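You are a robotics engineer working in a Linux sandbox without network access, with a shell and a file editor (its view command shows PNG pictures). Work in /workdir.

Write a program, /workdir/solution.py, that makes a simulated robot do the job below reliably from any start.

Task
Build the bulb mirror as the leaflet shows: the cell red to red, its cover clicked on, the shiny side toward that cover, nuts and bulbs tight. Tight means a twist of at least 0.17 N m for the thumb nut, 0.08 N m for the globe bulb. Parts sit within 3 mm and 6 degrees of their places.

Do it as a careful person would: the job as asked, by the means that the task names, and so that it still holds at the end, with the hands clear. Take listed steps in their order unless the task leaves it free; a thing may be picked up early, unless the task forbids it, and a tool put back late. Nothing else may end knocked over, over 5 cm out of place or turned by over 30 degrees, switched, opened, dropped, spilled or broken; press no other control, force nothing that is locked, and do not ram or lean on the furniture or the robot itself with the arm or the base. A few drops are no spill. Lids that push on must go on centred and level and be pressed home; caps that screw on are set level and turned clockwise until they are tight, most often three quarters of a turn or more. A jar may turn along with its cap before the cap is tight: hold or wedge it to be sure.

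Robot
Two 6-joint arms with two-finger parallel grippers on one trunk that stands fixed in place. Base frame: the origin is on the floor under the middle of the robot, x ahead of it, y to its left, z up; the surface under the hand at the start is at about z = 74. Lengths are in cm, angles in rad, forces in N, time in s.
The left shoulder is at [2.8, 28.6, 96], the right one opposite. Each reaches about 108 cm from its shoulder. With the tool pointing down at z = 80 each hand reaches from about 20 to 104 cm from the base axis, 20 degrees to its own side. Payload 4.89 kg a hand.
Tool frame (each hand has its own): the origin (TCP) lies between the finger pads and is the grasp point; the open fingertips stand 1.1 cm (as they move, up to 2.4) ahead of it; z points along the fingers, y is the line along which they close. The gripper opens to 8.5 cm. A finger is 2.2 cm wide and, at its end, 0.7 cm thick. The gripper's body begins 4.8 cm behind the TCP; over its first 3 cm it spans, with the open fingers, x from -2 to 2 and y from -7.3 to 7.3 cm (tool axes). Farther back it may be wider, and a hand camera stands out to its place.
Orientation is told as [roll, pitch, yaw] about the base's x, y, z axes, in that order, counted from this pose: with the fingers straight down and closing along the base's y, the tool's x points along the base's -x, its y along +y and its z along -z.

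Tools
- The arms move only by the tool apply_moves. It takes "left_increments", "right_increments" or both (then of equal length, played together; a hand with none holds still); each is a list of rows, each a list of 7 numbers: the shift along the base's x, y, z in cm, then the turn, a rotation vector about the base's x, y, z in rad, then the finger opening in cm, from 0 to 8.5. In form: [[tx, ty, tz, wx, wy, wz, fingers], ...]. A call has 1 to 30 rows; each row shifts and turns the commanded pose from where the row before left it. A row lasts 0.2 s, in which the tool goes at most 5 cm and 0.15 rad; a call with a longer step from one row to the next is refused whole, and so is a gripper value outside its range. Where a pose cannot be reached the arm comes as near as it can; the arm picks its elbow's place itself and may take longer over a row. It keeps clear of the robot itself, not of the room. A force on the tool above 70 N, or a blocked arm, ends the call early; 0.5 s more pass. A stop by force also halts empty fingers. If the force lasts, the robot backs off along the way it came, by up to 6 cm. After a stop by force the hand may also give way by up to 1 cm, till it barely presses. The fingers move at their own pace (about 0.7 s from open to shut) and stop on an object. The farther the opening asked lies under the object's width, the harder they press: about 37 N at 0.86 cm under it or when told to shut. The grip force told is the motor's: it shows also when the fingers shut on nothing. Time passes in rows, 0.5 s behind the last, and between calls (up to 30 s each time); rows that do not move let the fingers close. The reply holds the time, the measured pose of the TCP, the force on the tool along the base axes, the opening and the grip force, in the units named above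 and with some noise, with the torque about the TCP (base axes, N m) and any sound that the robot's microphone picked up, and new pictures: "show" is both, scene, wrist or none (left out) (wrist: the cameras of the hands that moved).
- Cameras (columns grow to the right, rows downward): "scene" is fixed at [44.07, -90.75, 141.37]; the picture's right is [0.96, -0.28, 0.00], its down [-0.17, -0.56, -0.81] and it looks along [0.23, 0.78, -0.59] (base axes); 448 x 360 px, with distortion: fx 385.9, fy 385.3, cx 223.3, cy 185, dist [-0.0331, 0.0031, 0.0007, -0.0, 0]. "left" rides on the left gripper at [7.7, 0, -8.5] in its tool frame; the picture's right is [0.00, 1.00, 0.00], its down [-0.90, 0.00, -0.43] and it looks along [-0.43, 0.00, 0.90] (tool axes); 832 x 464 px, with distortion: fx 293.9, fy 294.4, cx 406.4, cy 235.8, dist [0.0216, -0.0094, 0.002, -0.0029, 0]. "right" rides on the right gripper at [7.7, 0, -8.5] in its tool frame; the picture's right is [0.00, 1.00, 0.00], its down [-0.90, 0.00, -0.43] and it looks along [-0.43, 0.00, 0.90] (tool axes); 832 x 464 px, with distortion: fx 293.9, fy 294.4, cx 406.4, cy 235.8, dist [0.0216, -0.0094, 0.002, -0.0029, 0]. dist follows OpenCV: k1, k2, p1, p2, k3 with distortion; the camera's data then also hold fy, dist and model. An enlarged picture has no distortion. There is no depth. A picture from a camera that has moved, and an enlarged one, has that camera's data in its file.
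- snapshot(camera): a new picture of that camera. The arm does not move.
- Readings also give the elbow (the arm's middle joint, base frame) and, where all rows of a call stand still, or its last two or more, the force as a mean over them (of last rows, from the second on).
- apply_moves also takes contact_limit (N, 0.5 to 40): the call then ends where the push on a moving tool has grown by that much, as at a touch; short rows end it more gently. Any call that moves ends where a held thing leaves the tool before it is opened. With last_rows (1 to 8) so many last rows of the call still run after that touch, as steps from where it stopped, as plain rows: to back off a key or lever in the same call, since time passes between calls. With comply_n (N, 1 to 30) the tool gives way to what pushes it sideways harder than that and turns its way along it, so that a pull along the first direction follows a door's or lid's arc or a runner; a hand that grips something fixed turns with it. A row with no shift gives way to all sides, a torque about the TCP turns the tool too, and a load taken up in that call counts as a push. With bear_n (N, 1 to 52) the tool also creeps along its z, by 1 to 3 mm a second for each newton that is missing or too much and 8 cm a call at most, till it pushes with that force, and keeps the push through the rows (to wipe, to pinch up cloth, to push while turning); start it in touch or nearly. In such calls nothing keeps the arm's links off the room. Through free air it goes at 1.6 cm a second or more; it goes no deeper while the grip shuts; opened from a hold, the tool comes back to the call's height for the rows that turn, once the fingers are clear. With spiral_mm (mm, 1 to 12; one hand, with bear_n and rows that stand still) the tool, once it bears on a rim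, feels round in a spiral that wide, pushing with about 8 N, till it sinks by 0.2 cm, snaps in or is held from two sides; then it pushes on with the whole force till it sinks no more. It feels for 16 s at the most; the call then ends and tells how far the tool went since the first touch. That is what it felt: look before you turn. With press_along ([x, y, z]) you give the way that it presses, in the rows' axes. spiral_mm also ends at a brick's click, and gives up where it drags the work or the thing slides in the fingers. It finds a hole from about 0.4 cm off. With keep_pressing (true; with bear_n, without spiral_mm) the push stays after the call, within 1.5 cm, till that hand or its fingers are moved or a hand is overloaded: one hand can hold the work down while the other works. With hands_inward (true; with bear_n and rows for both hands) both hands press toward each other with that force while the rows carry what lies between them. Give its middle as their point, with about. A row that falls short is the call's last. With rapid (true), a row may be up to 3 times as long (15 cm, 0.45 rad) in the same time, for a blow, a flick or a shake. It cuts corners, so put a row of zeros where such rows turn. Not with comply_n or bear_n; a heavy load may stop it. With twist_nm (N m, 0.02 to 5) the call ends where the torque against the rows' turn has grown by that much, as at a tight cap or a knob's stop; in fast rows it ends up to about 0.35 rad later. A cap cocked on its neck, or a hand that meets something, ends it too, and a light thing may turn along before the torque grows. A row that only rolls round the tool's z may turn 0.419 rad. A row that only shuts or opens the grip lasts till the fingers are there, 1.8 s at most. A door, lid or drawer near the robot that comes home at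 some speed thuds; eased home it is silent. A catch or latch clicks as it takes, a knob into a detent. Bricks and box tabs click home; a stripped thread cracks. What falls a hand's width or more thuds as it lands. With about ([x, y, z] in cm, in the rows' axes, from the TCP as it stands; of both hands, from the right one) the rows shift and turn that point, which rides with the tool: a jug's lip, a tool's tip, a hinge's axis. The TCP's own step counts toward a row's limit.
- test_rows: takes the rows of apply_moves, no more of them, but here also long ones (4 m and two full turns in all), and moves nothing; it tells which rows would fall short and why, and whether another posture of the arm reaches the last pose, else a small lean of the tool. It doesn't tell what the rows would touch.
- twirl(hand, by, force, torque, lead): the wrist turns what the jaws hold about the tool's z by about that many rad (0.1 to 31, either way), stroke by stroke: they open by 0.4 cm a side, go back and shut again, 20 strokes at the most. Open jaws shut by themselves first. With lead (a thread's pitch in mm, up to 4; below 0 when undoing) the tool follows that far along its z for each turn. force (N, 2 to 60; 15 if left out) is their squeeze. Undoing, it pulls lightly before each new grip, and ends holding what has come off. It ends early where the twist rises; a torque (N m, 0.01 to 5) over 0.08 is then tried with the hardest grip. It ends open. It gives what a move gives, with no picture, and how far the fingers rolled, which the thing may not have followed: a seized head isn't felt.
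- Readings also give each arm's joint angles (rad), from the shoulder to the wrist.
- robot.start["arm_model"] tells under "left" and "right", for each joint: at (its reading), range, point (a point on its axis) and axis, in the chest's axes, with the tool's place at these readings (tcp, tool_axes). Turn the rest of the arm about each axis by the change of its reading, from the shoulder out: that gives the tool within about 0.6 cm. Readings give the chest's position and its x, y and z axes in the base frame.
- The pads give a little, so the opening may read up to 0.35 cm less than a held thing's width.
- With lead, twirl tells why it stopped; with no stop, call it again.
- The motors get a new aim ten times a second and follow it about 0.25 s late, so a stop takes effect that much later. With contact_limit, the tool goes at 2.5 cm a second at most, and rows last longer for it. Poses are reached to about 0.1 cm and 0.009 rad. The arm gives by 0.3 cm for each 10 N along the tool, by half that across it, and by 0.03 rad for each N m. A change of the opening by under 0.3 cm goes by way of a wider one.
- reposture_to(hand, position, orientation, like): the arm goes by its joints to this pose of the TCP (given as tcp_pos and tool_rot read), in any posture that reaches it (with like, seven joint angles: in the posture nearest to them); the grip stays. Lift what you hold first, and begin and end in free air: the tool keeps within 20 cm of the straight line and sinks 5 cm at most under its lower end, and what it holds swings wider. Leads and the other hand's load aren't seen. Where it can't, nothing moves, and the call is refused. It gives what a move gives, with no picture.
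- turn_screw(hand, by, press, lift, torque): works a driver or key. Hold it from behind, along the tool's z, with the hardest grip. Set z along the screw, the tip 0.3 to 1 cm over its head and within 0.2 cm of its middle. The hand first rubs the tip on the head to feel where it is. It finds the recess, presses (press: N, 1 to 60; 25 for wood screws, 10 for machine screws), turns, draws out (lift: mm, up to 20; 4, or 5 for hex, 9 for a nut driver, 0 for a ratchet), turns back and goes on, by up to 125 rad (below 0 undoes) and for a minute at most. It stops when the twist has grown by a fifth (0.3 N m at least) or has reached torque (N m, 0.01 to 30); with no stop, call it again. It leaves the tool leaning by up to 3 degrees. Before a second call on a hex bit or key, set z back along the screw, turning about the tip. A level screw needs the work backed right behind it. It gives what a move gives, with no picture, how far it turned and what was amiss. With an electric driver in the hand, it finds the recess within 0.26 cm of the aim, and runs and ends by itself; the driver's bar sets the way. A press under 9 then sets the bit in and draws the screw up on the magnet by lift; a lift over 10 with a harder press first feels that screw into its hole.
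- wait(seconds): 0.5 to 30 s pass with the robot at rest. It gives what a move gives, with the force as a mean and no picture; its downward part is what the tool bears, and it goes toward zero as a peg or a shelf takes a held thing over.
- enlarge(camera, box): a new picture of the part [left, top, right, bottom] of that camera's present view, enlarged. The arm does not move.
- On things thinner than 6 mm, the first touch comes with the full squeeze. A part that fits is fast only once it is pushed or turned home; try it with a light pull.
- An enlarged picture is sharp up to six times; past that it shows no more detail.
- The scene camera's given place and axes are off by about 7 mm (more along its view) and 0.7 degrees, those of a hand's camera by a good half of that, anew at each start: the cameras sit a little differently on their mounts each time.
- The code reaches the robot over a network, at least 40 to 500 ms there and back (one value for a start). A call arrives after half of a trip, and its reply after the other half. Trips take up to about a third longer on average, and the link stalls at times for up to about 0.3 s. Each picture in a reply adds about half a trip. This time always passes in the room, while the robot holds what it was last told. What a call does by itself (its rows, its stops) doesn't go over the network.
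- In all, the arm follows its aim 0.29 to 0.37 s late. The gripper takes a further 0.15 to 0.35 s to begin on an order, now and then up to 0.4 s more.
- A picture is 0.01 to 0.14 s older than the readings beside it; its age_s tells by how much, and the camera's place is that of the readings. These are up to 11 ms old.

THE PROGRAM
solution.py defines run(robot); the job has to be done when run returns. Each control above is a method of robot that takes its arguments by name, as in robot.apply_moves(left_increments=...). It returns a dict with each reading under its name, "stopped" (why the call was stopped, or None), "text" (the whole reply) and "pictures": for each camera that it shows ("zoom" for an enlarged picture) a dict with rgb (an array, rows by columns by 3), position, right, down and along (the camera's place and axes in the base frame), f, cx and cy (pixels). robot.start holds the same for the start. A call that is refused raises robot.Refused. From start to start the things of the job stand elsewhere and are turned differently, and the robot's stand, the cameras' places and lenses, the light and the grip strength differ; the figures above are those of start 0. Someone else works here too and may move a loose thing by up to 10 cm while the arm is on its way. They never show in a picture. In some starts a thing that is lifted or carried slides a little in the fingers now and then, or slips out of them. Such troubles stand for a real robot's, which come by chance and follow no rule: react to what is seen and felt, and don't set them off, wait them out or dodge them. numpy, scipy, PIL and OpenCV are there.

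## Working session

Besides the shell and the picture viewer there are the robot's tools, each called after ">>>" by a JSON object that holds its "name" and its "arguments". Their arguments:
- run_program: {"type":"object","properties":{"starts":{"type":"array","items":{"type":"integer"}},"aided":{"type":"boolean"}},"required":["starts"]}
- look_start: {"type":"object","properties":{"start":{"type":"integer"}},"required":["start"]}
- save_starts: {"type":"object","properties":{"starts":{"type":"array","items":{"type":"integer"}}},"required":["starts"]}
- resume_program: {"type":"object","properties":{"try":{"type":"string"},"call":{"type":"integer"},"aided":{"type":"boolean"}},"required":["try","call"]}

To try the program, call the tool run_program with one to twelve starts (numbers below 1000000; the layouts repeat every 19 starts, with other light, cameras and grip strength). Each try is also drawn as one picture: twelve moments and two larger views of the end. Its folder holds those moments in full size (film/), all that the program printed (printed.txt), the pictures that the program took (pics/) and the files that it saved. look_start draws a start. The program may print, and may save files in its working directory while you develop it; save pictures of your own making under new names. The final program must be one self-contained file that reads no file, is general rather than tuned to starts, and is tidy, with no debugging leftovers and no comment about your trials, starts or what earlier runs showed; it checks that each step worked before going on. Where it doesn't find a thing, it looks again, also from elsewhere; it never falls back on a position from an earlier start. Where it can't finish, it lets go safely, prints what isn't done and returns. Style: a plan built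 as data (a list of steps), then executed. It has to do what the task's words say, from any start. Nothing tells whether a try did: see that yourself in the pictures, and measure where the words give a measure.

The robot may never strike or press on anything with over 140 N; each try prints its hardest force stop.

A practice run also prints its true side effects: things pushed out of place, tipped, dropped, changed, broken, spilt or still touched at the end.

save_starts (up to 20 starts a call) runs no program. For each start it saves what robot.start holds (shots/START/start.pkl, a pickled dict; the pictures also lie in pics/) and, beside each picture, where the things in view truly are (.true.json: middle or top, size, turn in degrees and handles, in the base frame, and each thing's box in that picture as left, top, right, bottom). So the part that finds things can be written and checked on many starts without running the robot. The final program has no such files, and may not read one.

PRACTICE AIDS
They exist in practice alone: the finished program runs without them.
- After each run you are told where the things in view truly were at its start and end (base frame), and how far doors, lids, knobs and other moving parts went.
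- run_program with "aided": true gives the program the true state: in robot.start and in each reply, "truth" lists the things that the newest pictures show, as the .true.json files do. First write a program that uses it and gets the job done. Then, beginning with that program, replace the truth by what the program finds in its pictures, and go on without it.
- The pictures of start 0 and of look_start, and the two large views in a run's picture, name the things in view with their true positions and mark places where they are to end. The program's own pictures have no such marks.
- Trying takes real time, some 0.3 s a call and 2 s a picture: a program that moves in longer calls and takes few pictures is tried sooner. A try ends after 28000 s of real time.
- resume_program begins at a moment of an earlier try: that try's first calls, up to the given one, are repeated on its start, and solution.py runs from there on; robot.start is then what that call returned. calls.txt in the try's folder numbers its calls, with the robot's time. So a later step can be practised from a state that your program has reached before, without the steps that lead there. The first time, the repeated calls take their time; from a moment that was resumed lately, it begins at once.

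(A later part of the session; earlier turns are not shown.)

```bash
cd /workdir; cat src/h_builder.py | head -420
```

```text
# ---------------------------------------------------------------- the work
HOVER = 17.2  # height over the table at which a part's underside clears the rods and sockets
SURVEY_HEIGHT = 112.0
FOOT_SLID = np.array([0.3, 0.3, 0.02, 0.001, 0.001, 0.03])
IN_FINGERS = np.array([0.3, 0.04, 0.3, 0.004, 0.1, 0.004])
GLOBE_IN_FINGERS = np.array([0.3, 0.04, 0.3, 0.1, 0.1, 0.1])
SEATED = np.array([0.04, 0.04, 0.3, 0.01, 0.01, 0.02])
ON_THREAD = np.array([0.1, 0.1, 0.4, 0.05, 0.05, 0.05])
# Where to feel for the way in, in the foot's frame, after each look.
NUDGES = [np.vstack([NONE, radius * circle(4) @ rot(turn * EZ)]) for radius, turn in ((0.13, np.pi / 4), (0.16, 0), (0.26, np.pi / 4), (0.3, 0))]


class Builder:
    def __init__(self, robot):
        self.link, self.scene = Link(robot), Scene()
        self.hands = self.link.hands
        self.missing = {}  # how many parts of each kind are still to go in
        self.fallen = set()  # the kinds of which a part has slipped out of the fingers
        self.surveys = 0

    # ------------------------------------------------------------ getting about
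    def obstacles(self, hand, with_other=True):
        solids = self.scene.obstacles([hand.load])
        return solids + Solids(hand.other.bulk(), margin=1.5) if with_other else solids

    def way(self, hand, goal):
        """A route that passes over all loose things, since these may have been moved."""
        points = np.vstack([hand_skin(8.5)[0]] + ([carry(hand.held, hand.load.kind.model.skin(1.0))] if hand.load else []))
        below = max(-(points @ pose[2, :3]).min() for pose in (hand.aim, goal))
        lowest = self.scene.skyline([hand.load]) + below + 2 if self.scene.built else SURVEY_HEIGHT
        return route(hand, goal, self.obstacles(hand), lowest)

    def follow(self, hand, poses):
        stopped = hand.play(poses)
        self.check_load(hand)
        if stopped:
            raise Trouble(f"the {hand.side} arm was stopped on its way")
        hand.settle(poses[-1])

    def travel(self, hand, goal):
        """Takes a hand to a pose through free air. The other hand makes way if it must."""
        poses = self.way(hand, goal)
        if poses is None and not hand.other.load:
            self.park(hand.other)
            poses = self.way(hand, goal)
        if poses is None:
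            raise Trouble(f"there is no free way for the {hand.side} hand")
        self.follow(hand, poses)

    def leave(self, hand):
        """Takes a hand out to its own side. Tells whether there was a way."""
        goal = frame((48, np.sign(hand.arm.points[0, 1]) * 42, SURVEY_HEIGHT - 4), DOWN)
        poses = self.way(hand, hand.arm.rolled(goal[None], np.clip(hand.arm.roll(hand.aim[None]), -2.5, 2.5))[0])
        if poses is not None:
            self.follow(hand, poses)
        return poses is not None

    def park(self, hand):
        if not (self.leave(hand) or self.leave(hand.other) and self.leave(hand)):
            raise Trouble(f"the {hand.side} hand has no way out")

    def make_way(self, hand, poses):
        """Sends the other hand off if it is near any of these poses of a hand."""
        other = Solids(hand.other.bulk(), margin=1.3)
        if min(hand_room(other, poses, 8.5).min(), hand.arm_room(other, poses).min()) < 2.4:
            self.park(hand.other)

    def check_load(self, hand):
        if hand.load and not hand.pinches(hand.hold.width):
            part, hand.load = hand.load, None
            self.scene.loose.remove(part)
            self.fallen.add(part.kind)
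            raise Trouble(f"the {part.kind.name} is not in the fingers any more")

    @property
    def holder(self):
        return next((hand for hand in self.hands if hand.load), None)

    def nearest_hand(self, thing):
        return min(self.hands, key=lambda hand: abs(thing.pose[1, 3] - hand.arm.points[0, 1]))

    # ------------------------------------------------------------ looking
    def vantage(self, hand, points, subjects, known=(), elevations=(20, 38, 55), sweep=()):
        """Takes a hand's camera to where it has the points in view and adds most to the known views of the subjects.

        These are (things, spread) pairs. It keeps clear of the other hand at the poses of its sweep; with none, that
        hand can be sent off."""
        if hand.width < 8:
            hand.grip(8.5)
        robot, obstacles = hand.other.bulk(), self.scene.obstacles()
        for pose in sweep:
            obstacles += Solids(hand.other.bulk(pose), margin=2.0)
        for stretch, spare in ((1.0, ()), (1.35, (8, 65)), (0.75, (8, 65))):
            poses = np.vstack([viewpoints(points, elevations + spare, stretch), hand.aim[None]])
            poses = poses[np.minimum(hand_room(obstacles, poses, 8.5), hand.arm_room(obstacles, poses)) > 2.0]
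            if not len(poses):
                continue
            views, rolls = [hand.view_from(pose, robot=robot) for pose in poses], hand.arm.roll(np.vstack([poses, hand.aim[None]]))
            framed = np.array([view.frames(view.project(points)).mean() > 0.6 for view in views], bool)
            merit = -0.02 * norm(poses[:, :3, 3] - hand.aim[:3, 3]) - 0.3 * np.abs(rolls[:-1] - rolls[-1])
            for things, spread in subjects:
                others = self.scene.solids(things)
                before = np.eye(6) + sum(knowledge(view, things, others, spread) for view in known)
                merit += [np.linalg.slogdet(before + knowledge(view, things, others, spread))[1] for view in views]
            for pose in poses[framed][np.argsort(-merit[framed])[:6]]:
                if sum(gap(pose, hand.aim)) < 0.01:
                    return
                if not len(sweep) or self.way(hand, pose) is not None:
                    return self.travel(hand, pose)
        raise Trouble(f"the {hand.side} camera has no place to look from")

    def overview(self):
        """Pictures of the whole table from above, from other places each time."""
        left, right = self.hands
        shift, heading = ((0, 0), (5, 35), (-5, -35), (9, 70), (0, -70))[self.surveys % 5]
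        self.surveys += 1
        views = []
        for hand, x, y in ((left, 46, 44), (right, 46, -10), (left, 72, 44), (right, 72, -10),
                           (right, 72, -44), (left, 72, 10), (right, 46, -44), (left, 46, 10)):
            if hand.load:
                continue
            if hand.width < 8:
                hand.grip(8.5)
            axes = (turned(EZ, heading * np.sign(y)) @ turned(EY, 5))[:3, :3] @ DOWN
            try:
                self.travel(hand, frame((x + shift, y, SURVEY_HEIGHT), axes))
                views.append(hand.glance())
            except Trouble as trouble:
                print(f"One view is left out: {trouble}.")
        return views

    def first_look(self):
        """Finds the table, the furniture, the foot and the parts, and calibrates both cameras on the foot."""
        scene = self.scene = Scene()
        views = self.overview()
        for hand in self.hands:
            own = [view for view in views if view.camera is hand.camera]
            if not own:
                raise Trouble(f"there is no picture from the {hand.side} camera")
            hand.camera.correction = np.eye(4)
            hand.camera.balance(own)
        scene.find_table(views)
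        atlas = scene.chart(views)
        scene.find_furniture(atlas)
        if not scene.find_foot(atlas):
            raise Trouble("the foot is not to be seen")
        calibrate(scene.foot, views, scene.solids(scene.built), (1, 0.7, 0.5, 0.3, 0.2))
        self.find_parts(scene.chart(views))
        close = [view for hand in self.hands for view in self.views_around_foot(hand)]
        others = scene.solids(scene.built)
        calibrate(scene.foot, close, others, (0.7, 0.5, 0.3, 0.2, 0.12, 0.08, 0.08))
        for view in close:
            matched, shown = edge_tally([scene.foot], [view], others)
            if matched < 0.55 * shown:
                raise Trouble("the pictures of the foot do not agree with each other")
        for thing in scene.furniture + scene.loose:
            self.refine(thing, views, LOOSE * 0.5 if thing.kind.holds else ON_TABLE, 0.5)

    def views_around_foot(self, hand):
        """Close pictures of the foot, with the wrist rolled and leaning in ways that show how the camera sits."""
        points, views = self.scene.foot.skin(), []
        wanted = [(20, -2.3), (48, -1.0), (20, 0.0), (48, 1.0), (20, 2.3)]
        for elevation, roll in wanted[::1 if hand.arm.roll(hand.aim[None])[0] < 0 else -1]:
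            poses, obstacles = viewpoints(points, [elevation, 0.75 * elevation]), self.scene.obstacles()
            free = np.minimum(hand_room(obstacles, poses, 8.5), hand.arm_room(obstacles, poses)) > 2.3
            misfit = np.abs(hand.arm.roll(poses) - roll) + 0.5 * (np.arange(len(poses)) >= len(poses) / 2) + 99 * ~free
            self.travel(hand, poses[misfit.argmin()])
            views += hand.look(points)
        return views

    def find_parts(self, atlas):
        """Finds anew all the parts that are neither built in nor in a hand."""
        scene = self.scene
        scene.loose = [hand.load for hand in self.hands if hand.load]
        for anyhow, kind in product((False, True), (COVER, PANEL, POST, BAR, CELL, BULB, NUT)):
            count = self.missing.get(kind, 0) - sum(part.kind is kind for part in scene.loose)
            if count > 0:
                scene.find_parts(kind, atlas, count, anyhow)
        for view in atlas.views:
            view.forget()

    def survey(self):
        atlas = self.scene.chart(self.overview())
        self.scene.find_furniture(atlas)
        if not self.scene.find_foot(atlas):
            raise Trouble("the foot is not to be seen")
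        self.find_parts(atlas)

    def follow_foot(self, views):
        """Measures the foot anew by all that is built on it, as it slides easily. Tells whether it is about where it was."""
        scene = self.scene
        result = fit(scene.built, views, scene.solids(scene.built), scene.foot.pose, FOOT_SLID, 0.3, 4)
        if result.edges < 0.6:
            return False
        level = result.change @ scene.foot.pose
        level = frame((*level[:2, 3], TABLE), rot(np.arctan2(level[1, 0], level[0, 0]) * EZ))
        change = level @ inverse(scene.foot.pose)
        for thing in scene.built:
            thing.pose = change @ thing.pose
        return True

    def check_foot(self, views):
        """Follows the foot; if it has been moved, looks for it again, and gives up the present move."""
        if not self.follow_foot(views):
            for hand in self.hands:
                self.park(hand)
            self.survey()
            raise Trouble("the foot was not where it had been")

    def refine(self, thing, views, spread=LOOSE * 0.5, reach=0.25):
        result = fit([thing], views, self.scene.solids([thing]), frame(thing.middle), spread, reach, 2)
        if result.good:
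            thing.pose = result.change @ thing.pose
        return result.good

    def inspect(self, part):
        """Takes a close look at a loose part, or two if it has fallen over. Tells whether it is still there."""
        hand, kind, others = self.nearest_hand(part), part.kind, self.scene.solids([part])
        fallen, views = bool(kind in (COVER, NUT, BULB) and (kind in self.fallen or part.pose[2, 2] < 0.9)), []
        for _ in range(1 + fallen):
            self.vantage(hand, part.skin(), [([part], LOOSE)], views or part.views[-1:], (38, 55))
            views += hand.look(part.skin())
        result, pose = best_reading(kind, part.pose, views, others, LOOSE * 0.5, 0.4, 4, fallen)
        if not result.good:
            return False
        stayed = norm(Thing(kind, pose).middle - part.middle) < 0.5
        part.pose = pose
        self.refine(part, part.views * int(stayed) + views)
        part.views = views
        return True

    def choose_part(self, step):
        """The loose part for a step, closely seen where it lies now."""
        seat = self.seats(step)[0][:3, 3]
        for _ in range(5):
            parts = [part for part in self.scene.loose if part.kind is step.kind]
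            if parts:
                part = min(parts, key=lambda part: (part.awkward, norm(part.pose[:3, 3] - seat)))
                if self.inspect(part):
                    return part
                print(f"The {step.kind.name} is not where it was.")
            self.survey()
        raise Trouble(f"no loose {step.kind.name} is to be seen")

    # ------------------------------------------------------------ picking
    def take_hold(self, part, grasp):
        """Closes a hand on a part, after a last look at it from just above."""
        hand, above = grasp.hand, backed_off(grasp.tool, [6.0])[0]
        self.make_way(hand, part.pose @ np.stack([above, grasp.tool]))
        hand.opening = grasp.opening
        self.travel(hand, part.pose @ above)
        views, before, earlier, part.views = hand.look(part.skin()), part.pose, part.views, []
        seen = self.refine(part, earlier + views)
        matched, shown = edge_tally([part], views, self.scene.solids([part]))
        if not seen or offset(part.kind, part.pose, before)[0] > 0.5 or matched < 0.4 * shown:
            raise Trouble(f"the {part.kind.name} is not where it was")
        tool = part.pose @ grasp.tool
        hand.slide(backed_off(tool, [4.5])[0])
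        if hand.slide(tool, 0.5, contact_limit=6) and gap(hand.pose, tool)[0] > 0.25:
            hand.slide(backed_off(hand.aim, [5.0])[0])
            raise Trouble(f"the fingers met something on the way to the {part.kind.name}")
        hand.pinch(grasp.hold.width, part.kind.force)
        if not hand.pinches(grasp.hold.width):
            hand.grip(grasp.opening)
            hand.slide(backed_off(hand.aim, [6.0])[0])
            raise Trouble(f"the fingers did not close on the {part.kind.name} as they should")
        hand.load, hand.hold, hand.held, hand.source = part, grasp.hold, inverse(grasp.tool), part.pose

    def lift(self, hand):
        """Lifts a part straight up, out of what it lies in or sits on."""
        part = hand.load
        others, skin = self.scene.solids([part]), part.skin()
        rise = next((rise for rise in np.arange(3, 18, 1.5) if others.distance(skin + rise * EZ).min() > 1.0), 18)
        stuck = hand.slide(shifted(hand.aim, 1.5 * EZ), 0.4, contact_limit=15)
        self.check_load(hand)
        if stuck:
            self.release(hand)
            raise Trouble(f"the {part.kind.name} is stuck")
        hand.slide(shifted(hand.aim, (rise - 1.5) * EZ), 1.5)
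        self.check_load(hand)

    def release(self, hand):
        hand.let_go(hand.hold.width + 0.8)
        hand.slide(backed_off(hand.aim, [1.5])[0], 0.5)
        hand.slide(backed_off(hand.aim, [4.5])[0])

    def seats(self, step):
        """Where a part may be let go: in its seat, or at the start of its thread."""
        pose = shifted(self.scene.foot.pose @ step.seat, step.kind.thread.start * EZ if step.kind.thread else 0)
        return [pose @ turn for turn in step.kind.alike]

    def rise_over(self, step):
        return TABLE + HOVER - Thing(step.kind, self.seats(step)[0]).skin()[:, 2].min()

    def fetch(self, step, part):
        """Picks a part up in a way that suits its seat. Tells whether it could; if not, it moves it to a better place."""
        grasp = plan_grasp(self.scene, self.hands, part, self.seats(step), self.rise_over(step) + 1.5)
        if grasp:
            self.take_hold(part, grasp)
            self.lift(grasp.hand)
            return True
        print(f"The {step.kind.name} cannot go in as it lies; it is set down elsewhere first.")
        for rest in part.kind.rests:
            targets = self.table_poses(part, rest)
            grasp = plan_grasp(self.scene, self.hands, part, targets, 3.0)
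            if grasp:
                self.take_hold(part, grasp)
                self.lift(grasp.hand)
                self.set_down(grasp.hand, [grasp.target])
                return False
        part.awkward += 1
        raise Trouble(f"the fingers cannot get at the {part.kind.name}")

    # ------------------------------------------------------------ putting
    def table_poses(self, part, rest):
        spot = self.scene.free_spot(part, (self.holder or self.nearest_hand(part)).arm.points[0])
        spins = part.kind.alike if abs(rest[2, 2]) < 0.99 or part.kind.alike is not ANY_SPIN else [UPRIGHT]
        return [frame(spot) @ turn @ lying(part.kind, rest, TABLE) @ spin for turn in ANY_SPIN for spin in spins]

    def best_target(self, hand, targets, rise):
        """Which of the targets suits the way in which the hand holds its part."""
        tools = np.array(targets) @ inverse(hand.held)
        room = placing_room(hand, self.obstacles(hand, False), tools, hand.hold.width, rise)
        turn = np.abs(hand.arm.roll(tools) - hand.arm.roll(hand.aim[None]))
        cost = np.where((room > -0.1) & (lean(tools) < 1.05), lean(tools) + 0.1 * turn + np.maximum(0, 1.5 - room), np.inf)
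        return int(cost.argmin()) if np.isfinite(cost).any() else None

    def find_load(self, hand, views):
        """Fits a held part to the views: where it was taken, or else slid down between the fingers."""
        part, others, best = hand.load, self.scene.solids([hand.load]), Fit(UPRIGHT)
        spread = GLOBE_IN_FINGERS if part.kind is BULB else IN_FINGERS
        for slip in (0, 0.6, 1.2, 1.8, 2.4):
            slid = frame(-slip * EZ)
            pivot = slid @ frame(carry(part.pose, hand.hold.point), hand.pose[:3, :3])
            result = fit(moved([part], slid), views, others, pivot, spread, 0.4, 4)
            if result.edges > best.edges + 0.02:
                best, best.change = result, result.change @ slid
            if best.edges > 0.8:
                break
        return best

    def measure_load(self, hand, depth, step=None):
        """Measures with both cameras how a part sits in the fingers, and where its seat is, depth cm under it."""
        part, watcher, scene, known = hand.load, hand.other, self.scene, []
        subjects = [([part], LOOSE)] + [(scene.built, FOOT_SLID)] * bool(step)
        for least in (0.75, 0.7, 0.6, 0.6):
            points, before = np.vstack([part.skin(), scene.around(step)]) if step else part.skin(), part.middle
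            views = hand.look(part.skin())
            self.vantage(watcher, points, subjects, views + known, sweep=shifted(hand.aim, np.linspace(0, -depth, 3)[:, None] * EZ))
            views += watcher.look(part.skin())
            hand.rest(1)
            self.check_load(hand)
            result = self.find_load(hand, views)
            if result.edges > 0.55:
                part.pose = result.change @ part.pose
                hand.held = inverse(hand.pose) @ part.pose
            if result.edges < least:
                known += views
            elif norm(part.middle - before) < 0.5:
                if step:
                    self.check_foot(watcher.look(scene.around(step)) + hand.look(scene.around(step)))
                return
        raise Trouble(f"it is not clear how the {part.kind.name} sits in the fingers")

    def align(self, hand, target):
        """Brings a held part as exactly to a pose as the arm allows: turned once, then only shifted."""
        for attempt in range(3):
            turn = target[:3, :3] @ hand.load.pose[:3, :3].T
            turn = turn if attempt == 0 and norm(rotvec(turn)) > 0.006 else np.eye(3)
            place = target[:3, 3] - turn @ hand.pose[:3, :3] @ hand.held[:3, 3]
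            if attempt and norm(place[:2] - hand.aim[:2, 3]) < 0.05 and abs(place[2] - hand.aim[2, 3]) < 0.15:
                return
            hand.slide(frame(place, turn @ hand.aim[:3, :3]), 1.0)
            self.check_load(hand)

    def lower(self, hand, depth, force, step=0.2):
        """Lowers a hand till it is stopped, by depth cm at most. Tells how far the part went."""
        before = hand.pose[2, 3]
        hand.slide(shifted(hand.aim, -depth * EZ), step, contact_limit=force)
        self.check_load(hand)
        return before - hand.pose[2, 3]

    def set_down(self, hand, targets=None):
        """Stands a held part on the table: at one of the targets, or else on any free spot."""
        part = hand.load
        for targets in [targets] if targets else [self.table_poses(part, rest) for rest in part.kind.rests]:
            choice = self.best_target(hand, targets, 3.0)
            if choice is not None:
                hover = shifted(targets[choice], 3.0 * EZ)
                self.travel(hand, shifted(hover, EZ) @ inverse(hand.held))
                try:
                    self.measure_load(hand, 4)
                    self.align(hand, hover)
                except Trouble:
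                    if not hand.load:
                        raise
                self.lower(hand, 1.8, 4, 0.5)
                self.lower(hand, 2.5, 2.5, 0.12)
                return self.release(hand)
        raise Trouble(f"the {part.kind.name} cannot be set down as it is held")

    def insert(self, hand, step):
        """Carries a part over its seat, measures it there, and lowers it in by feel."""
        part, kind, rise = hand.load, step.kind, self.rise_over(step)
        choice = self.best_target(hand, self.seats(step), rise)
        if choice is None:
            self.set_down(hand)
            raise Trouble(f"the {kind.name} could not go in as it was held")

        def above(height):
            return shifted(self.seats(step)[choice], height * EZ)

        self.make_way(hand, np.stack([above(0), above(rise)]) @ inverse(hand.held))
        self.travel(hand, above(rise + 2) @ inverse(hand.held))
        for attempt, nudges in enumerate(NUDGES):
            for _ in range(3):
                self.measure_load(hand, rise + 2, step)
                distance, angle = gap(part.pose, above(rise + 1.5))
                if distance < 1.5 and angle < 0.1:
                    break
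```

```bash
cd /workdir; sed -n 420,660p src/h_builder.py
```

```text
                    break
                self.travel(hand, above(rise + 2) @ inverse(hand.held))
            if attempt:
                self.leave(hand.other)
            self.link.sounds = ""
            self.align(hand, above(rise + 0.4))
            if self.feel_in(hand, above(0), nudges @ self.scene.foot.pose[:3, :3].T) and self.press_home(hand, above(0)):
                return self.release(hand)
            short = part.pose[2, 3] - above(0)[2, 3]
            print(f"The {kind.name} stopped {short:.1f} cm short of its seat.")
            hand.slide(shifted(hand.aim, (rise + 2 - short) * EZ), 0.8)
            self.check_load(hand)
        self.set_down(hand)
        raise Trouble(f"the {kind.name} does not go in")

    def feel_in(self, hand, seat, nudges):
        """Lowers a part to its mate and taps about there, till it sinks in. Tells whether it did."""
        part = hand.load
        mouth, depth = shifted(seat, part.kind.entry * EZ), min(0.6, part.kind.entry)
        free = part.pose[2, 3] - mouth[2, 3] - 0.8
        if free > 1 and self.lower(hand, free, 5, 0.5) < free - 0.5:
            return False
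        for nudge in nudges:
            self.align(hand, shifted(mouth, nudge + 0.4 * EZ))
            self.lower(hand, 0.4 + depth, 5, 0.15)
            if part.pose[2, 3] < mouth[2, 3] - 0.55 * depth:
                return True
            hand.slide(shifted(hand.aim, 0.35 * EZ), 0.4)
        return False

    def press_home(self, hand, seat):
        """Lowers a part the rest of its way, and past its catch. Tells whether it got there."""
        part = hand.load
        for force in (5, 8, 12, 12):
            left = part.pose[2, 3] - seat[2, 3]
            if left < 1.2 or self.lower(hand, left - 0.6, force, 0.5) > left - 0.9:
                self.lower(hand, part.pose[2, 3] - seat[2, 3] + 0.5, force, 0.12)
            left = part.pose[2, 3] - seat[2, 3]
            if part.kind.clicks:
                if left < 0.3 and (self.link.sounds or force > 10 and left < 0.15):
                    return True
            elif left < 0.2 or left < 0.35 and force > 5:
                return True
            sideways = hand.read("force") * [1, 1, 0]
            hand.slide(shifted(hand.aim, 0.2 * EZ + 0.1 * unit(sideways) * (norm(sideways) > 2)), 0.2)
        return False

    def push_down(self, step, part):
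        """Takes hold of a part that is nearly in its seat, straightens it and presses it down."""
        seat = min(self.seats(step), key=lambda seat: gap(part.pose, seat)[1])
        grasp = plan_grasp(self.scene, self.hands, part, [seat], 0.5)
        if not grasp:
            raise Trouble(f"the fingers cannot get at the {part.kind.name}")
        self.take_hold(part, grasp)
        hand, height = grasp.hand, max(0, part.pose[2, 3] - seat[2, 3])
        hand.slide(shifted(seat, height * EZ) @ grasp.tool, 0.2)
        self.lower(hand, height + 0.6, 5 if step.kind.thread else 12, 0.1)
        self.release(hand)
        return hand

    def misfit(self, step, part):
        """How far a part is from its seat, or from anywhere along its thread: in cm and rad."""
        seat, thread = self.scene.foot.pose @ step.seat, step.kind.thread
        height = np.clip(part.pose[2, 3] - seat[2, 3], 0, thread.start) if thread else 0
        return offset(step.kind, part.pose, shifted(seat, height * EZ))

    def measure_seated(self, hand, step, part):
        """Measures a part at its seat with both cameras. Tells whether it is to be seen there."""
        scene, views = self.scene, []
        points, spread = np.vstack([part.skin(), scene.around(step)]), ON_THREAD if step.kind.thread else SEATED
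        seat = min(self.seats(step), key=lambda seat: gap(part.pose, seat)[1])
        on_foot = inverse(scene.foot.pose) @ frame((*seat[:2, 3], part.pose[2, 3]), seat[:3, :3])
        for watcher in (hand, hand.other, hand.other):
            part.pose = scene.foot.pose @ on_foot
            if views:
                self.vantage(watcher, points, [([part], spread), (scene.built, FOOT_SLID)], views, sweep=[watcher.other.aim])
            views += watcher.look(points)
            if watcher is not hand and self.follow_foot(views):
                part.pose = scene.foot.pose @ on_foot
                result = fit([part], views, scene.solids([part]), frame(part.middle), spread, 0.3, 5)
                if result.good:
                    part.pose, part.views = result.change @ part.pose, views
                    return True
        return False

    def put_in(self, step):
        """Brings a part to its seat, or onto its thread, and sees that it is there. Returns the hand and the part."""
        kind = step.kind
        for _ in range(5):
            hand, slack = self.holder, 1.5 if kind.thread else 1
            part = hand.load if hand else self.choose_part(step)
            distance, angle = self.misfit(step, part)
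            if not hand and distance < 1.0 and angle < 0.35:
                hand, slack = self.push_down(step, part), slack + 0.2
            elif hand or self.fetch(step, part):
                hand = self.holder
                self.insert(hand, step)
            else:
                continue
            if self.measure_seated(hand, step, part):
                distance, angle = self.misfit(step, part)
                if distance < 0.25 * slack and angle < 0.08 * slack:
                    return hand, part
                print(f"The {kind.name} is {distance:.2f} cm and {np.degrees(angle):.0f} degrees off its seat.")
        raise Trouble(f"the {kind.name} does not stay in its seat")

    # ------------------------------------------------------------ screwing
    def screw_poses(self, hand, part, rolls):
        """The tool's poses, from straight above, on a part that stands on its thread."""
        hold = part.kind.holds[0]
        point = part.pose[:3, 3] + (hold.point[2] + tip_reach(hold.width) - hold.depths[0]) * EZ
        return hand.arm.rolled(np.stack([frame(point, DOWN)] * len(rolls)), np.array(rolls))

    def roll(self, hand, angle, rate, pitch=0.0, **options):
        """Rolls the wrist clockwise, following a thread. Tells how far it got and whether it was stopped."""
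        before, count = hand.arm.roll(hand.pose[None])[0], int(abs(angle) / rate) + 1
        angles = np.r_[np.arange(1, count + 1) / count, 1][:, None] * angle * EZ
        stopped = hand.play(hand.aim @ frame(angles * pitch / (2 * np.pi), rot(angles)), **options)
        return hand.arm.roll(hand.pose[None])[0] - before, stopped

    def regrip(self, hand, step, part, force):
        """Opens the fingers, rolls back, looks where the foot is now, and closes them on the part again."""
        scene, width = self.scene, step.kind.holds[0].width
        hand.grip(width + 0.8)
        self.roll(hand, -ROLL_LIMIT - hand.arm.roll(hand.aim[None])[0], 0.41)
        self.check_foot(hand.look(scene.around(step)))
        part.pose = frame((*carry(scene.foot.pose, step.seat[:3, 3])[:2], part.pose[2, 3]))
        goal = self.screw_poses(hand, part, [-ROLL_LIMIT])[0]
        if hand.slide(goal, 0.5, contact_limit=5) and gap(hand.pose, goal)[0] > 0.3:
            raise Trouble(f"the fingers met something beside the {step.kind.name}")
        if gap(hand.aim, goal)[0] > 0.05:
            hand.slide(goal)
        hand.pinch(width, force)
        if abs(hand.width - width) > 0.6:
            raise Trouble(f"the fingers did not close on the {step.kind.name} as they should")

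    def screw(self, hand, step, part):
        """Turns a part down its thread and tightens it, then sees that it is in its seat."""
        width, obstacles = step.kind.holds[0].width, self.scene.obstacles()
        rolls = np.linspace(-ROLL_LIMIT, ROLL_LIMIT, 12)
        hand = max((hand, hand.other), key=lambda hand: min(1, hand.arm_room(obstacles, self.screw_poses(hand, part, rolls)).min()))
        spin = self.screw_poses(hand, part, rolls)
        self.make_way(hand, np.vstack([spin, shifted(spin, 5 * EZ)]))
        hand.opening = width + 0.8
        self.travel(hand, shifted(spin[0], 4 * EZ))
        try:
            self.run_down(hand, step, part)
            self.tighten(hand, step, part)
        finally:
            if hand.pose[2, 3] < spin[0, 2, 3] + 2:
                hand.grip(width + 0.8)
                hand.slide(backed_off(hand.aim, [5.0])[0], 1.0)
        if not self.measure_seated(hand, step, part):
            raise Trouble(f"the {step.kind.name} is not to be seen in its seat")
        distance, _ = offset(step.kind, part.pose, self.scene.foot.pose @ step.seat)
        if distance > 0.25:
            raise Trouble(f"the {step.kind.name} is {distance:.2f} cm off its seat")

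    def run_down(self, hand, step, part):
        """Turns a part stroke by stroke, with a light grip, till its twist begins to rise."""
        thread, seat = step.kind.thread, TABLE + step.seat[2, 3]
        for _ in range(int(thread.start / thread.pitch) + 5):
            self.regrip(hand, step, part, 8)
            near = part.pose[2, 3] < seat + thread.pitch + 0.1
            angle, stopped = self.roll(hand, 2 * ROLL_LIMIT, 0.2 if near else 0.41, thread.pitch, twist_nm=0.055)
            part.pose[2, 3] = max(seat, part.pose[2, 3] - angle * thread.pitch / (2 * np.pi))
            if stopped and (part.pose[2, 3] < seat + thread.pitch + 0.15 or angle < 1):
                return

    def tighten(self, hand, step, part):
        """Turns in small steps till the twist, read at rest, is ample; or safely enough, if the grip gives way before."""
        for attempt in range(4):
            self.regrip(hand, step, part, step.kind.force)
            angle = 0
            while angle < 3:
                wanted = step.kind.thread.tight + (0.07 if attempt == 0 and angle < 1.3 else 0.035)
                turn = 0.11 if hand.read("moment")[2] < wanted - 0.14 else 0.05
                angle += turn
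                hand.play([hand.aim @ frame(axes=rot(turn * EZ))])
                if hand.twisted_by(wanted):
                    return
        raise Trouble(f"the {step.kind.name} does not get tight")

    # ------------------------------------------------------------ the whole job
    def persist(self, name, action, tries=6):
        for _ in range(tries):
            try:
                return action()
            except Trouble as trouble:
                print(f"At {name}: {trouble}.")
        raise Trouble(f"{name} did not succeed")

    def prepare(self, plan):
        for step in plan:
            self.missing[step.kind] = self.missing.get(step.kind, 0) + 1
        self.persist("the first look", self.first_look)

    def mount(self, step):
        hand, part = self.put_in(step)
        if step.kind.thread:
            self.screw(hand, step, part)
        part.pose, part.views = self.scene.foot.pose @ step.seat, []
        self.scene.loose.remove(part)
        self.scene.built.append(part)
        self.missing[step.kind] -= 1

    def perform(self, step):
        self.persist(step.name, lambda: self.mount(step))

    def withdraw(self):
        """Sets down what is still held, on the table or else where it came from, and takes both hands clear of the work."""
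        for hand in sorted(self.hands, key=lambda hand: not hand.load):
            for back in (False, True, True):
                try:
                    if hand.load:
                        self.set_down(hand, [hand.source] * back)
                    self.park(hand)
                    break
                except Trouble as trouble:
                    print(f"At clearing the {hand.side} hand: {trouble}.")


def run(robot):
    builder, pending = Builder(robot), list(PLAN)
    try:
        builder.prepare(PLAN)
        for step in PLAN:
            builder.perform(step)
            pending.remove(step)
            print(f"Done: {step.name}.")
    except Trouble as trouble:
        print(f"Stopped: {trouble}. Not done: {'; '.join(step.name for step in pending)}.")
    builder.withdraw()
```

```bash
cd /workdir; cat src/f_arms.py src/g_planning.py
```

```text
# ---------------------------------------------------------------- the arms
ROLL_LIMIT = 2.88
SHARP = 0.035  # the size of a pixel, on the thing looked at, that will do for measuring
LINK_RADII = np.array([7.0] * 5 + [7.5] * 3 + [6.0] * 9 + [6.3] * 4 + [4.5] * 2)
CAMERA = camera_model()


class Arm:
    """An arm's kinematics, for many poses at once. The last joint rolls the tool about its own axis."""

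    def __init__(self, model, chest):
        self.moving = np.flatnonzero(np.any(model["axis"], 1))
        self.home, self.limits = (np.array(model[key])[self.moving] for key in ("at", "range"))
        self.points = carry(chest, np.array(model["point"])[self.moving])
        self.axes = unit(np.array(model["axis"])[self.moving]) @ chest[:3, :3].T
        self.tool = chest @ frame(model["tcp"], rot(rotvec(np.array(model["tool_axes"]).T)))
        self.clockwise = np.sign(self.axes[5] @ self.tool[:3, 2])

    def chain(self, joints):
        """The joints' points and axes, and the tool's pose."""
        link, points, axes = frame(np.zeros((len(joints), 3))), [], []
        for point, axis, angle in zip(self.points, self.axes, (joints - self.home).T):
            points.append(carry(link, point))
            axes.append(link[:, :3, :3] @ axis)
            turn = rot(angle[:, None] * axis)
            link = link @ frame(point - turn @ point, turn)
        return np.stack(points, 1), np.stack(axes, 1), link @ self.tool

    def solve(self, poses):
        """Joint angles for tool poses, and which poses are comfortably within reach."""
        joints = np.tile(self.home, (len(poses), 1))
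        for _ in range(24):
            points, axes, tool = self.chain(joints)
            ahead, axes = tool[:, None, :3, 2], axes[:, :5]
            miss = np.hstack([poses[:, :3, 3] - tool[:, :3, 3], 25 * np.cross(tool[:, :3, 2], poses[:, :3, 2])])
            if norm(miss).max() < 1e-3:
                break
            slopes = np.concatenate([np.cross(axes, tool[:, None, :3, 3] - points[:, :5]),
                                     25 * (axes - ahead * (axes * ahead).sum(2, keepdims=True))], 2)
            step = np.linalg.solve(slopes @ slopes.swapaxes(1, 2) + 2 * np.eye(5), slopes @ miss[..., None])[..., 0]
            joints[:, :5] += step * np.minimum(1, 0.3 / (np.abs(step).max(1, keepdims=True) + 1e-12))
        roll = np.arctan2((poses[:, :3, 0] * tool[:, :3, 1]).sum(1), (poses[:, :3, 0] * tool[:, :3, 0]).sum(1))
        joints[:, 5] = wrap(joints[:, 5] + self.clockwise * roll)
        within = ((joints > self.limits[:, 0] + 0.05) & (joints < self.limits[:, 1] - 0.05)).all(1)
        easy = (joints[:, 2] > 0.3) & (np.abs(np.sin(joints[:, 4])) > 0.35)
        return joints, (norm(miss) < 0.05) & within & easy

    def roll(self, poses):
        """How far the wrist is rolled clockwise at these poses."""
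        return self.clockwise * self.solve(poses)[0][:, 5]

    def rolled(self, poses, rolls):
        """The same poses with the wrist rolled to given angles."""
        return poses @ frame(axes=rot((rolls - self.roll(poses))[:, None] * EZ))

    def links(self, joints):
        """Middles of the balls (LINK_RADII) that enclose the arm."""
        points, _, tool = self.chain(joints)
        top, flange = carry(tool, [0, 0, -24]), carry(tool, [0, 0, -15])
        inward = unit(points[:, 1] - points[:, 0])
        limbs = ((points[:, 1], points[:, 2] + 13 * inward, 5), (points[:, 2] + 22 * inward, points[:, 2] + inward, 3),
                 (points[:, 2], points[:, 3], 9), (points[:, 3], points[:, 4], 2), (points[:, 4], top, 2), (top, flange, 2))
        return np.stack([start + (end - start) * (k + 1) / count for start, end, count in limbs for k in range(count)], 1)


@lru_cache(maxsize=None)
def hand_skin(opening):
    """Points all over a hand, and the margin that each needs: the fingers may come closer to things than the rest."""
    model = Model()
    model.solids = gripper_model(opening).solids[[0, 1, 3, 4]]
    fingers, body = model.skin(0.6), np.vstack([gripper_model(opening).skin(1.3), CAMERA.skin(1.3)])
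    points = np.vstack([fingers, body[body[:, 2] < tip_reach(opening) - 4.2]])
    return points, np.where(np.arange(len(points)) < len(fingers), 0, 0.45)


def hand_room(obstacles, poses, opening):
    """How much room a hand has at each pose, up to 2.5 cm."""
    points, margins = hand_skin(round(opening, 1))
    chunks = np.array_split(poses.reshape(-1, 4, 4), poses.size // 1600 + 1)
    room = np.concatenate([(obstacles.distance(carry(chunk, points)) - margins).min(1) for chunk in chunks])
    return room.reshape(poses.shape[:-2])


def backed_off(poses, distances):
    """Each pose drawn back along its tool's axis by each distance."""
    return poses[..., None, :, :] @ frame(-np.array(distances, float)[:, None] * EZ)


class Hand:
    """One arm with its gripper and camera: its readings, its plain moves and its pictures."""

    def __init__(self, link, side):
        self.link, self.side, self.camera = link, side, Camera()
        start = link.reading
        self.arm = Arm(start["arm_model"][side], frame(start["chest position"], np.array(start["chest axes"]).T))
        self.aim, self.opening = self.pose, min(8.5, self.width)
        self.lens = start["pictures"][side]
        self.mount = inverse(self.pose) @ View(self.lens, self.camera, None).told
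        self.load, self.hold = None, None  # the part in the fingers, and its Hold
        self.held, self.source = None, None  # its pose in the tool's frame, and the pose that it was taken from

    def read(self, name):
        return np.array(self.link.reading[f"{self.side}_{name}"], float)

    @property
    def pose(self):
        return frame(self.read("tcp_pos"), Rotation.from_euler("xyz", self.read("tool_rot")).as_matrix() @ DOWN)

    @property
    def width(self):
        return float(self.read("grip_width"))

    @property
    def other(self):
        return next(hand for hand in self.link.hands if hand is not self)

    def pinches(self, width):
        return self.read("finger_force") > 2 and max(0.3 * width, width - 0.55) < self.width < width + 0.45

    def bulk(self, pose=None, camera=True):
        """The arm and hand as placed models, now or at another pose."""
        pose, links = self.pose if pose is None else pose, Model()
        for middle, radius in zip(self.arm.links(self.arm.solve(pose[None])[0])[0], LINK_RADII):
            links.solid(middle - radius, middle + radius, BALL)
        return [(gripper_model(round(self.width, 1)), pose)] + [(CAMERA, pose), (links, UPRIGHT)] * camera

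    def arm_room(self, obstacles, poses):
        """How much room the arm has at each pose; less than none where it is out of reach."""
        joints, reached = self.arm.solve(poses)
        room = (obstacles.distance(self.arm.links(joints), 12) - LINK_RADII)[:, 3:].min(1)
        return np.where(reached & (np.abs(joints[:, 5]) < ROLL_LIMIT + 0.1), room, -9)

    def play(self, poses, **options):
        """Runs through the poses, one to a row. Tells whether the move was stopped or fell short.

        The arm strays a little on a long way and jitters at each stop, so the aim is drawn toward where it arrives."""
        start, stopped = self.aim, False
        for first in range(0, len(poses), 30):
            rows = []
            for pose in poses[first:first + 30]:
                rows.append([*map(float, pose[:3, 3] - self.aim[:3, 3]), *map(float, rotvec(pose @ inverse(self.aim))), self.opening])
                self.aim = pose
            stopped = bool(self.link.call("apply_moves", **{f"{self.side}_increments": rows}, **options)["stopped"])
            if not stopped and gap(self.pose, self.aim)[0] > 0.9:
                self.link.call("wait", seconds=1)
                stopped = gap(self.pose, self.aim)[0] > 0.9
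            if stopped:
                self.aim = self.pose
                break
        self.aim = shifted(self.aim, min(1, 0.45 + gap(start, self.aim)[0] / 12) * (self.pose - self.aim)[:3, 3])
        if self.load:
            self.load.pose = self.pose @ self.held
        return stopped

    def way_to(self, goal, step):
        distance, angle = gap(self.aim, goal)
        return between(self.aim, goal, int(max(distance / step, angle / 0.14)) + 1)

    def slide(self, goal, step=2.0, **options):
        """Goes straight to a pose. Tells whether the move was stopped."""
        return self.play([*self.way_to(goal, step), goal], **options)

    def rest(self, rows=2):
        self.play([self.aim] * rows)

    def settle(self, goal):
        """Makes sure that the hand has come to the goal."""
        for _ in range(3):
            distance, angle = gap(self.pose, goal)
            if distance < 0.9 and angle < 0.025:
                return
            self.rest(3)
            self.aim = self.pose
            if gap(self.aim, goal)[0] < 3:
                self.slide(goal, 1.0)
        raise Trouble(f"the {self.side} arm did not reach its goal")

    def grip(self, opening):
        """Moves the fingers and waits till they are there, or press on something."""
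        closing, self.opening = opening < self.width, float(np.clip(opening, 0, 8.5))
        for _ in range(4):
            self.rest(3)
            if abs(self.width - self.opening) < 0.12 or (closing and self.read("finger_force") > 2):
                return

    def pinch(self, width, force):
        """Closes the fingers on a thing of a known width, with about that force or with all they have."""
        self.grip(max(0, width - 0.1 - 1.05 * force / self.link.strength))

    def twisted_by(self, torque):
        """Whether the tool, pointing down and at rest, is held back by that much from turning clockwise."""
        readings = [self.read("moment")[2]]
        while len(readings) < 6 and np.mean(readings) > torque - 0.04 / len(readings):
            self.link.call("wait", seconds=0.5)
            readings.append(self.read("moment")[2])
        return np.mean(readings) > torque

    def let_go(self, opening):
        self.load = None
        self.grip(opening)

    def view_from(self, pose, picture=None, robot=None):
        """A picture as a view; without one, the view that the camera would have from a pose."""
        view = View(picture or self.lens, self.camera, Solids(self.bulk(pose, False) + (robot or self.other.bulk())))
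        if picture is None:
            view.told = pose @ self.mount
        return view

    def glance(self):
        return self.view_from(self.pose, self.link.call("snapshot", camera=self.side)["pictures"][self.side])

    def look(self, points):
        """Enlarged pictures that, side by side, show what is to be seen of some points."""
        whole, views = self.view_from(self.pose), []
        seen = whole.sees(points)
        points = points[seen] if seen.any() else points
        pixels = np.clip(whole.project(points), 0, whole.size)
        zoom = np.clip(np.median(norm(points - whole.eye)) / whole.focal[0] / SHARP, 1, 6)
        low, span = pixels.min(0) - 16, np.ptp(pixels, axis=0) + 32
        counts = np.clip(np.ceil(span * zoom / whole.size - 0.4), 1, (2, 3))
        half = np.clip(span / counts / 2 + 2, whole.size / 12, whole.size / 2 - 1)
        for tile, filled in zip(*np.unique((pixels - low) * counts // span, axis=0, return_counts=True)):
            if filled > 0.06 * len(points):
                middle = np.clip(low + (tile + 0.5) * span / counts, half, whole.size - 1 - half)
                box = [int(edge) for edge in (*(middle - half), *(middle + half))]
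                views.append(self.view_from(self.pose, self.link.call("enlarge", camera=self.side, box=box)["pictures"]["zoom"]))
        return views


class Link:
    """The line to the robot, and its latest readings."""

    def __init__(self, robot):
        self.robot, self.reading, self.sounds = robot, dict(robot.start), ""
        self.strength = 15.0  # the hardest grip read so far
        self.hands = [Hand(self, side) for side in ("left", "right")]

    def call(self, control, **arguments):
        try:
            reply = getattr(self.robot, control)(**arguments)
        except self.robot.Refused as refusal:
            for hand in self.hands:
                hand.aim = hand.pose
            raise Trouble(f"the robot refused a call: {refusal}") from refusal
        self.reading.update(reply)
        self.sounds += str(reply.get("heard") or "")
        self.strength = max(self.strength, *(hand.read("finger_force") for hand in self.hands))
        return reply


# ---------------------------------------------------------------- planning
SIDESTEPS = np.vstack([NONE, 4 * circle(8), 10 * circle(8)])


def route(hand, goal, obstacles, lowest=0.0):
    """Poses, one to a row, that take a hand and its load to a goal clear of the obstacles; None if there are none.

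    It tries the straight way and ways up, over and down: first with ample room and not under the lowest height, then
    slower ones with less. The wrist rolls within its range."""
    start, arm = hand.aim, hand.arm
    load = carry(hand.held, hand.load.kind.model.skin(1.0)) if hand.load else None

    def room(poses):
        least = np.minimum(hand_room(obstacles, poses, hand.width), hand.arm_room(obstacles, poses))
        return least if load is None else np.minimum(least, obstacles.distance(carry(poses, load)).min(1))

    def leg(a, b, step):
        rolls = arm.roll(np.stack([a, b]))
        swing = np.cross(a[:3, 2], b[:3, 2])
        end = frame(b[:3, 3], rot(unit(swing) * angle_between(a[:3, 2], b[:3, 2])) @ a[:3, :3])
        distance, angle = gap(a, end)
        count = int(max(distance / step, (angle + abs(rolls[1] - rolls[0])) / 0.13)) + 1
        while True:
            poses = arm.rolled(between(a, end, count), np.linspace(*rolls, count + 1)[1:])
            if norm(rotvec(poses @ inverse(np.vstack([a[None], poses[:-1]])))).max() < 0.145 or count > 120:
                return poses
            count += 1 + count // 8

    def passable(corners, clearance):
        poses = np.vstack([leg(a, b, 1.5) for a, b in zip(corners, corners[1:])])
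        needed = np.minimum.reduce([np.full(len(poses), clearance)] + [
            least - 0.15 * (2.2 / clearance) + 0.14 * clearance * norm(poses[:, :2, 3] - end[:2, 3])
            for least, end in zip(ends, (start, goal))])
        return (room(poses) > needed).all()

    def way_up(end, height, clearance, sidesteps):
        """The corners of a way from an end up to a height: straight, or with a step aside and the tool set upright."""
        upright = rot(unit(np.cross(end[:3, 2], -EZ)) * lean(end)) @ end[:3, :3]
        ways = [[end, frame((*end[:2, 3], height), end[:3, :3])]] + [
            [end, shifted(end, aside + EZ), frame((*(end[:3, 3] + aside)[:2], height), upright)] for aside in sidesteps]
        return next((way for way in ways if passable(way, clearance)), None)

    ends = room(np.stack([start, goal]))
    if ends[1] < 0:
        return None
    top = max(start[2, 3], goal[2, 3])
    direct = [None] * bool(min(start[2, 3], goal[2, 3]) >= lowest or norm(goal[:2, 3] - start[:2, 3]) < 6)
    heights = [*direct, *(max(top, lowest) + np.array([0, 1.5, 3, 6, 10, 15, 20]))]
    for clearance, height, sidesteps in [*product([2.2], heights, [()]), *product([1.0], [*heights[:4], None], [()]),
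                                         *product([1.0], max(top, lowest) + np.array([1, 8, 16]), [SIDESTEPS]),
                                         *product([1.0], top + np.arange(0, 9, 2), [()])]:
        up = [start] if height is None else way_up(start, height, clearance, sidesteps)
        down = up and ([goal] if height is None else way_up(goal, height, clearance, sidesteps))
        if down and passable([up[-1], down[-1]], clearance):
            corners, pace = up + down[::-1], clearance * (1.4 if hand.load else 2.0)
            legs = [np.vstack([leg(a, b, pace), b[None]]) for a, b in zip(corners, corners[1:]) if sum(gap(a, b)) > 0.01]
            return np.vstack(legs + [goal[None]])
    return None


def viewpoints(points, elevations, stretch=1.0):
    """Tool poses from which a hand's camera has the points in the upper middle of its picture."""
    middle = (points.min(0) + points.max(0)) / 2
    distance, poses = stretch * np.clip(2.2 * norm(points - middle).max(), 24, 42), []
    for elevation, heading in product(elevations, range(0, 360, 20)):
        sight = (turned(EZ, heading) @ turned(EY, -elevation))[:3, :3] @ -EZ
        axes = (turned(EZ, heading) @ turned(EY, 19 - elevation))[:3, :3] @ DOWN
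        poses.append(frame(middle - distance * sight - axes @ (7.7, 0, -8.5), axes))
    return np.array(poses)


def knowledge(view, things, others, spread):
    """How much a view would tell about the things' pose, as an information matrix in units of its spread."""
    points, _, out, outer = visible_edges(view, things, others)
    edges = Edges(points, out, outer, np.zeros(len(points)), outer, 0.04)
    slopes = edges.slopes(frame(things[0].middle)) * spread
    return edges.weight * slopes.T @ slopes


@lru_cache(maxsize=None)
def pinches(kind, hold):
    """The tool's poses on a part, in the part's frame, that keep the open hand clear of it; and what each costs."""
    poses, costs = [], []
    for (rank, depth), flip, angle in product(enumerate(hold.depths), (1,) if kind.alike is ANY_SPIN else (1, -1), range(0, 360, 10)):
        across = flip * np.eye(3)[hold.across]
        ahead = turned(across, angle)[:3, :3] @ -EZ
        poses.append(frame(hold.point + (depth - tip_reach(hold.width)) * ahead, np.c_[np.cross(across, ahead), across, ahead]))
        costs.append(hold.cost + 0.25 * rank)
    poses = np.array(poses)
    clear = hand_room(Solids([(kind.model, UPRIGHT)]), backed_off(poses, (0, 2, 4)), min(8.5, hold.width + 0.7)).min(1) > 0.1
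    return poses[clear], np.array(costs)[clear]


def placing_room(hand, obstacles, tools, width, rise):
    """How much room a hand has to come down from rise cm above each pose, to open there, and to draw back."""
    descent = shifted(tools[:, None], np.linspace(0, rise, 6)[:, None] ** 2 / rise * EZ)
    return np.minimum.reduce([hand_room(obstacles, descent, width).min(1),
                              hand_room(obstacles, backed_off(tools, (0, 1.5, 3.5, 6)), min(8.5, width + 0.8)).min(1),
                              hand.arm_room(obstacles, tools), hand.arm_room(obstacles, shifted(tools, (rise + 2.4) * EZ))])


@dataclass
class Grasp:
    cost: float
    hand: Hand
    hold: Hold
    opening: float
    tool: np.ndarray  # in the part's frame, as the part lies
    target: np.ndarray  # the part's pose at which it is let go


def plan_grasp(scene, hands, part, targets, rise):
    """The best way to pick a part up so that it can be lowered, from rise cm above, to one of the target poses."""
    kind, obstacles, plans = part.kind, scene.obstacles([part]), []
    for hold in kind.holds:
        if plans and min(plan.cost for plan in plans) < hold.cost + 0.2:
            break
        tools, costs = pinches(kind, hold)
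        tools, costs = (np.array(kind.alike)[:, None] @ tools).reshape(-1, 4, 4), np.tile(costs, len(kind.alike))
        steep = lean(part.pose @ tools) < 1.0
        tools, costs = tools[steep], (costs + lean(part.pose @ tools))[steep]
        if not len(tools):
            continue
        picks = part.pose @ tools
        openings, least = np.zeros(len(tools)), hand_room(obstacles, picks, hold.width)
        for extra, penalty in ((1.5, 0), (0.7, 0.3)):
            untried, opening = np.flatnonzero((openings == 0) & (least > 0.1)), min(8.5, hold.width + extra)
            if len(untried):
                room = hand_room(obstacles, backed_off(picks[untried], (0, 0.9, 2.5, 4.5, 7)), opening)
                openings[untried] = opening * (room.min(1) > 0.12)
                costs[untried] += (penalty + 0.6 * np.maximum(0, 1 - room[:, 1:].min(1))) * (room.min(1) > 0.12)
        tools, costs, openings = tools[openings > 0], costs[openings > 0], openings[openings > 0]
        for hand in hands if len(tools) else ():
            picks = part.pose @ tools
            reachable = np.minimum(hand.arm_room(obstacles, picks), hand.arm_room(obstacles, shifted(picks, 12 * EZ))) > 0.5
            side = 0.012 * abs(part.pose[1, 3] - hand.arm.points[0, 1])
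            places = np.array(targets)[:, None] @ tools
            total = costs + side + 0.03 * np.abs(hand.arm.roll(picks)) + 1.5 * lean(places)
            total[(lean(places) > 0.9) | ~reachable] = np.inf
            order = np.argsort(total, axis=None)[:min(720, np.isfinite(total).sum())]
            for first in range(0, len(order), 60):
                target, tool = np.unravel_index(order[first:first + 60], total.shape)
                ends = places[target, tool]
                room = placing_room(hand, obstacles, ends, hold.width, rise)
                cost = total[target, tool] + 0.5 * np.maximum(0, 1 - room) + 0.03 * np.abs(hand.arm.roll(ends))
                plans += [Grasp(cost[k], hand, hold, openings[tool[k]], tools[tool[k]], targets[target[k]])
                          for k in np.flatnonzero(room > 0.1)]
                if (room > 0.1).any():
                    break
    return min(plans, key=lambda plan: plan.cost, default=None)
```

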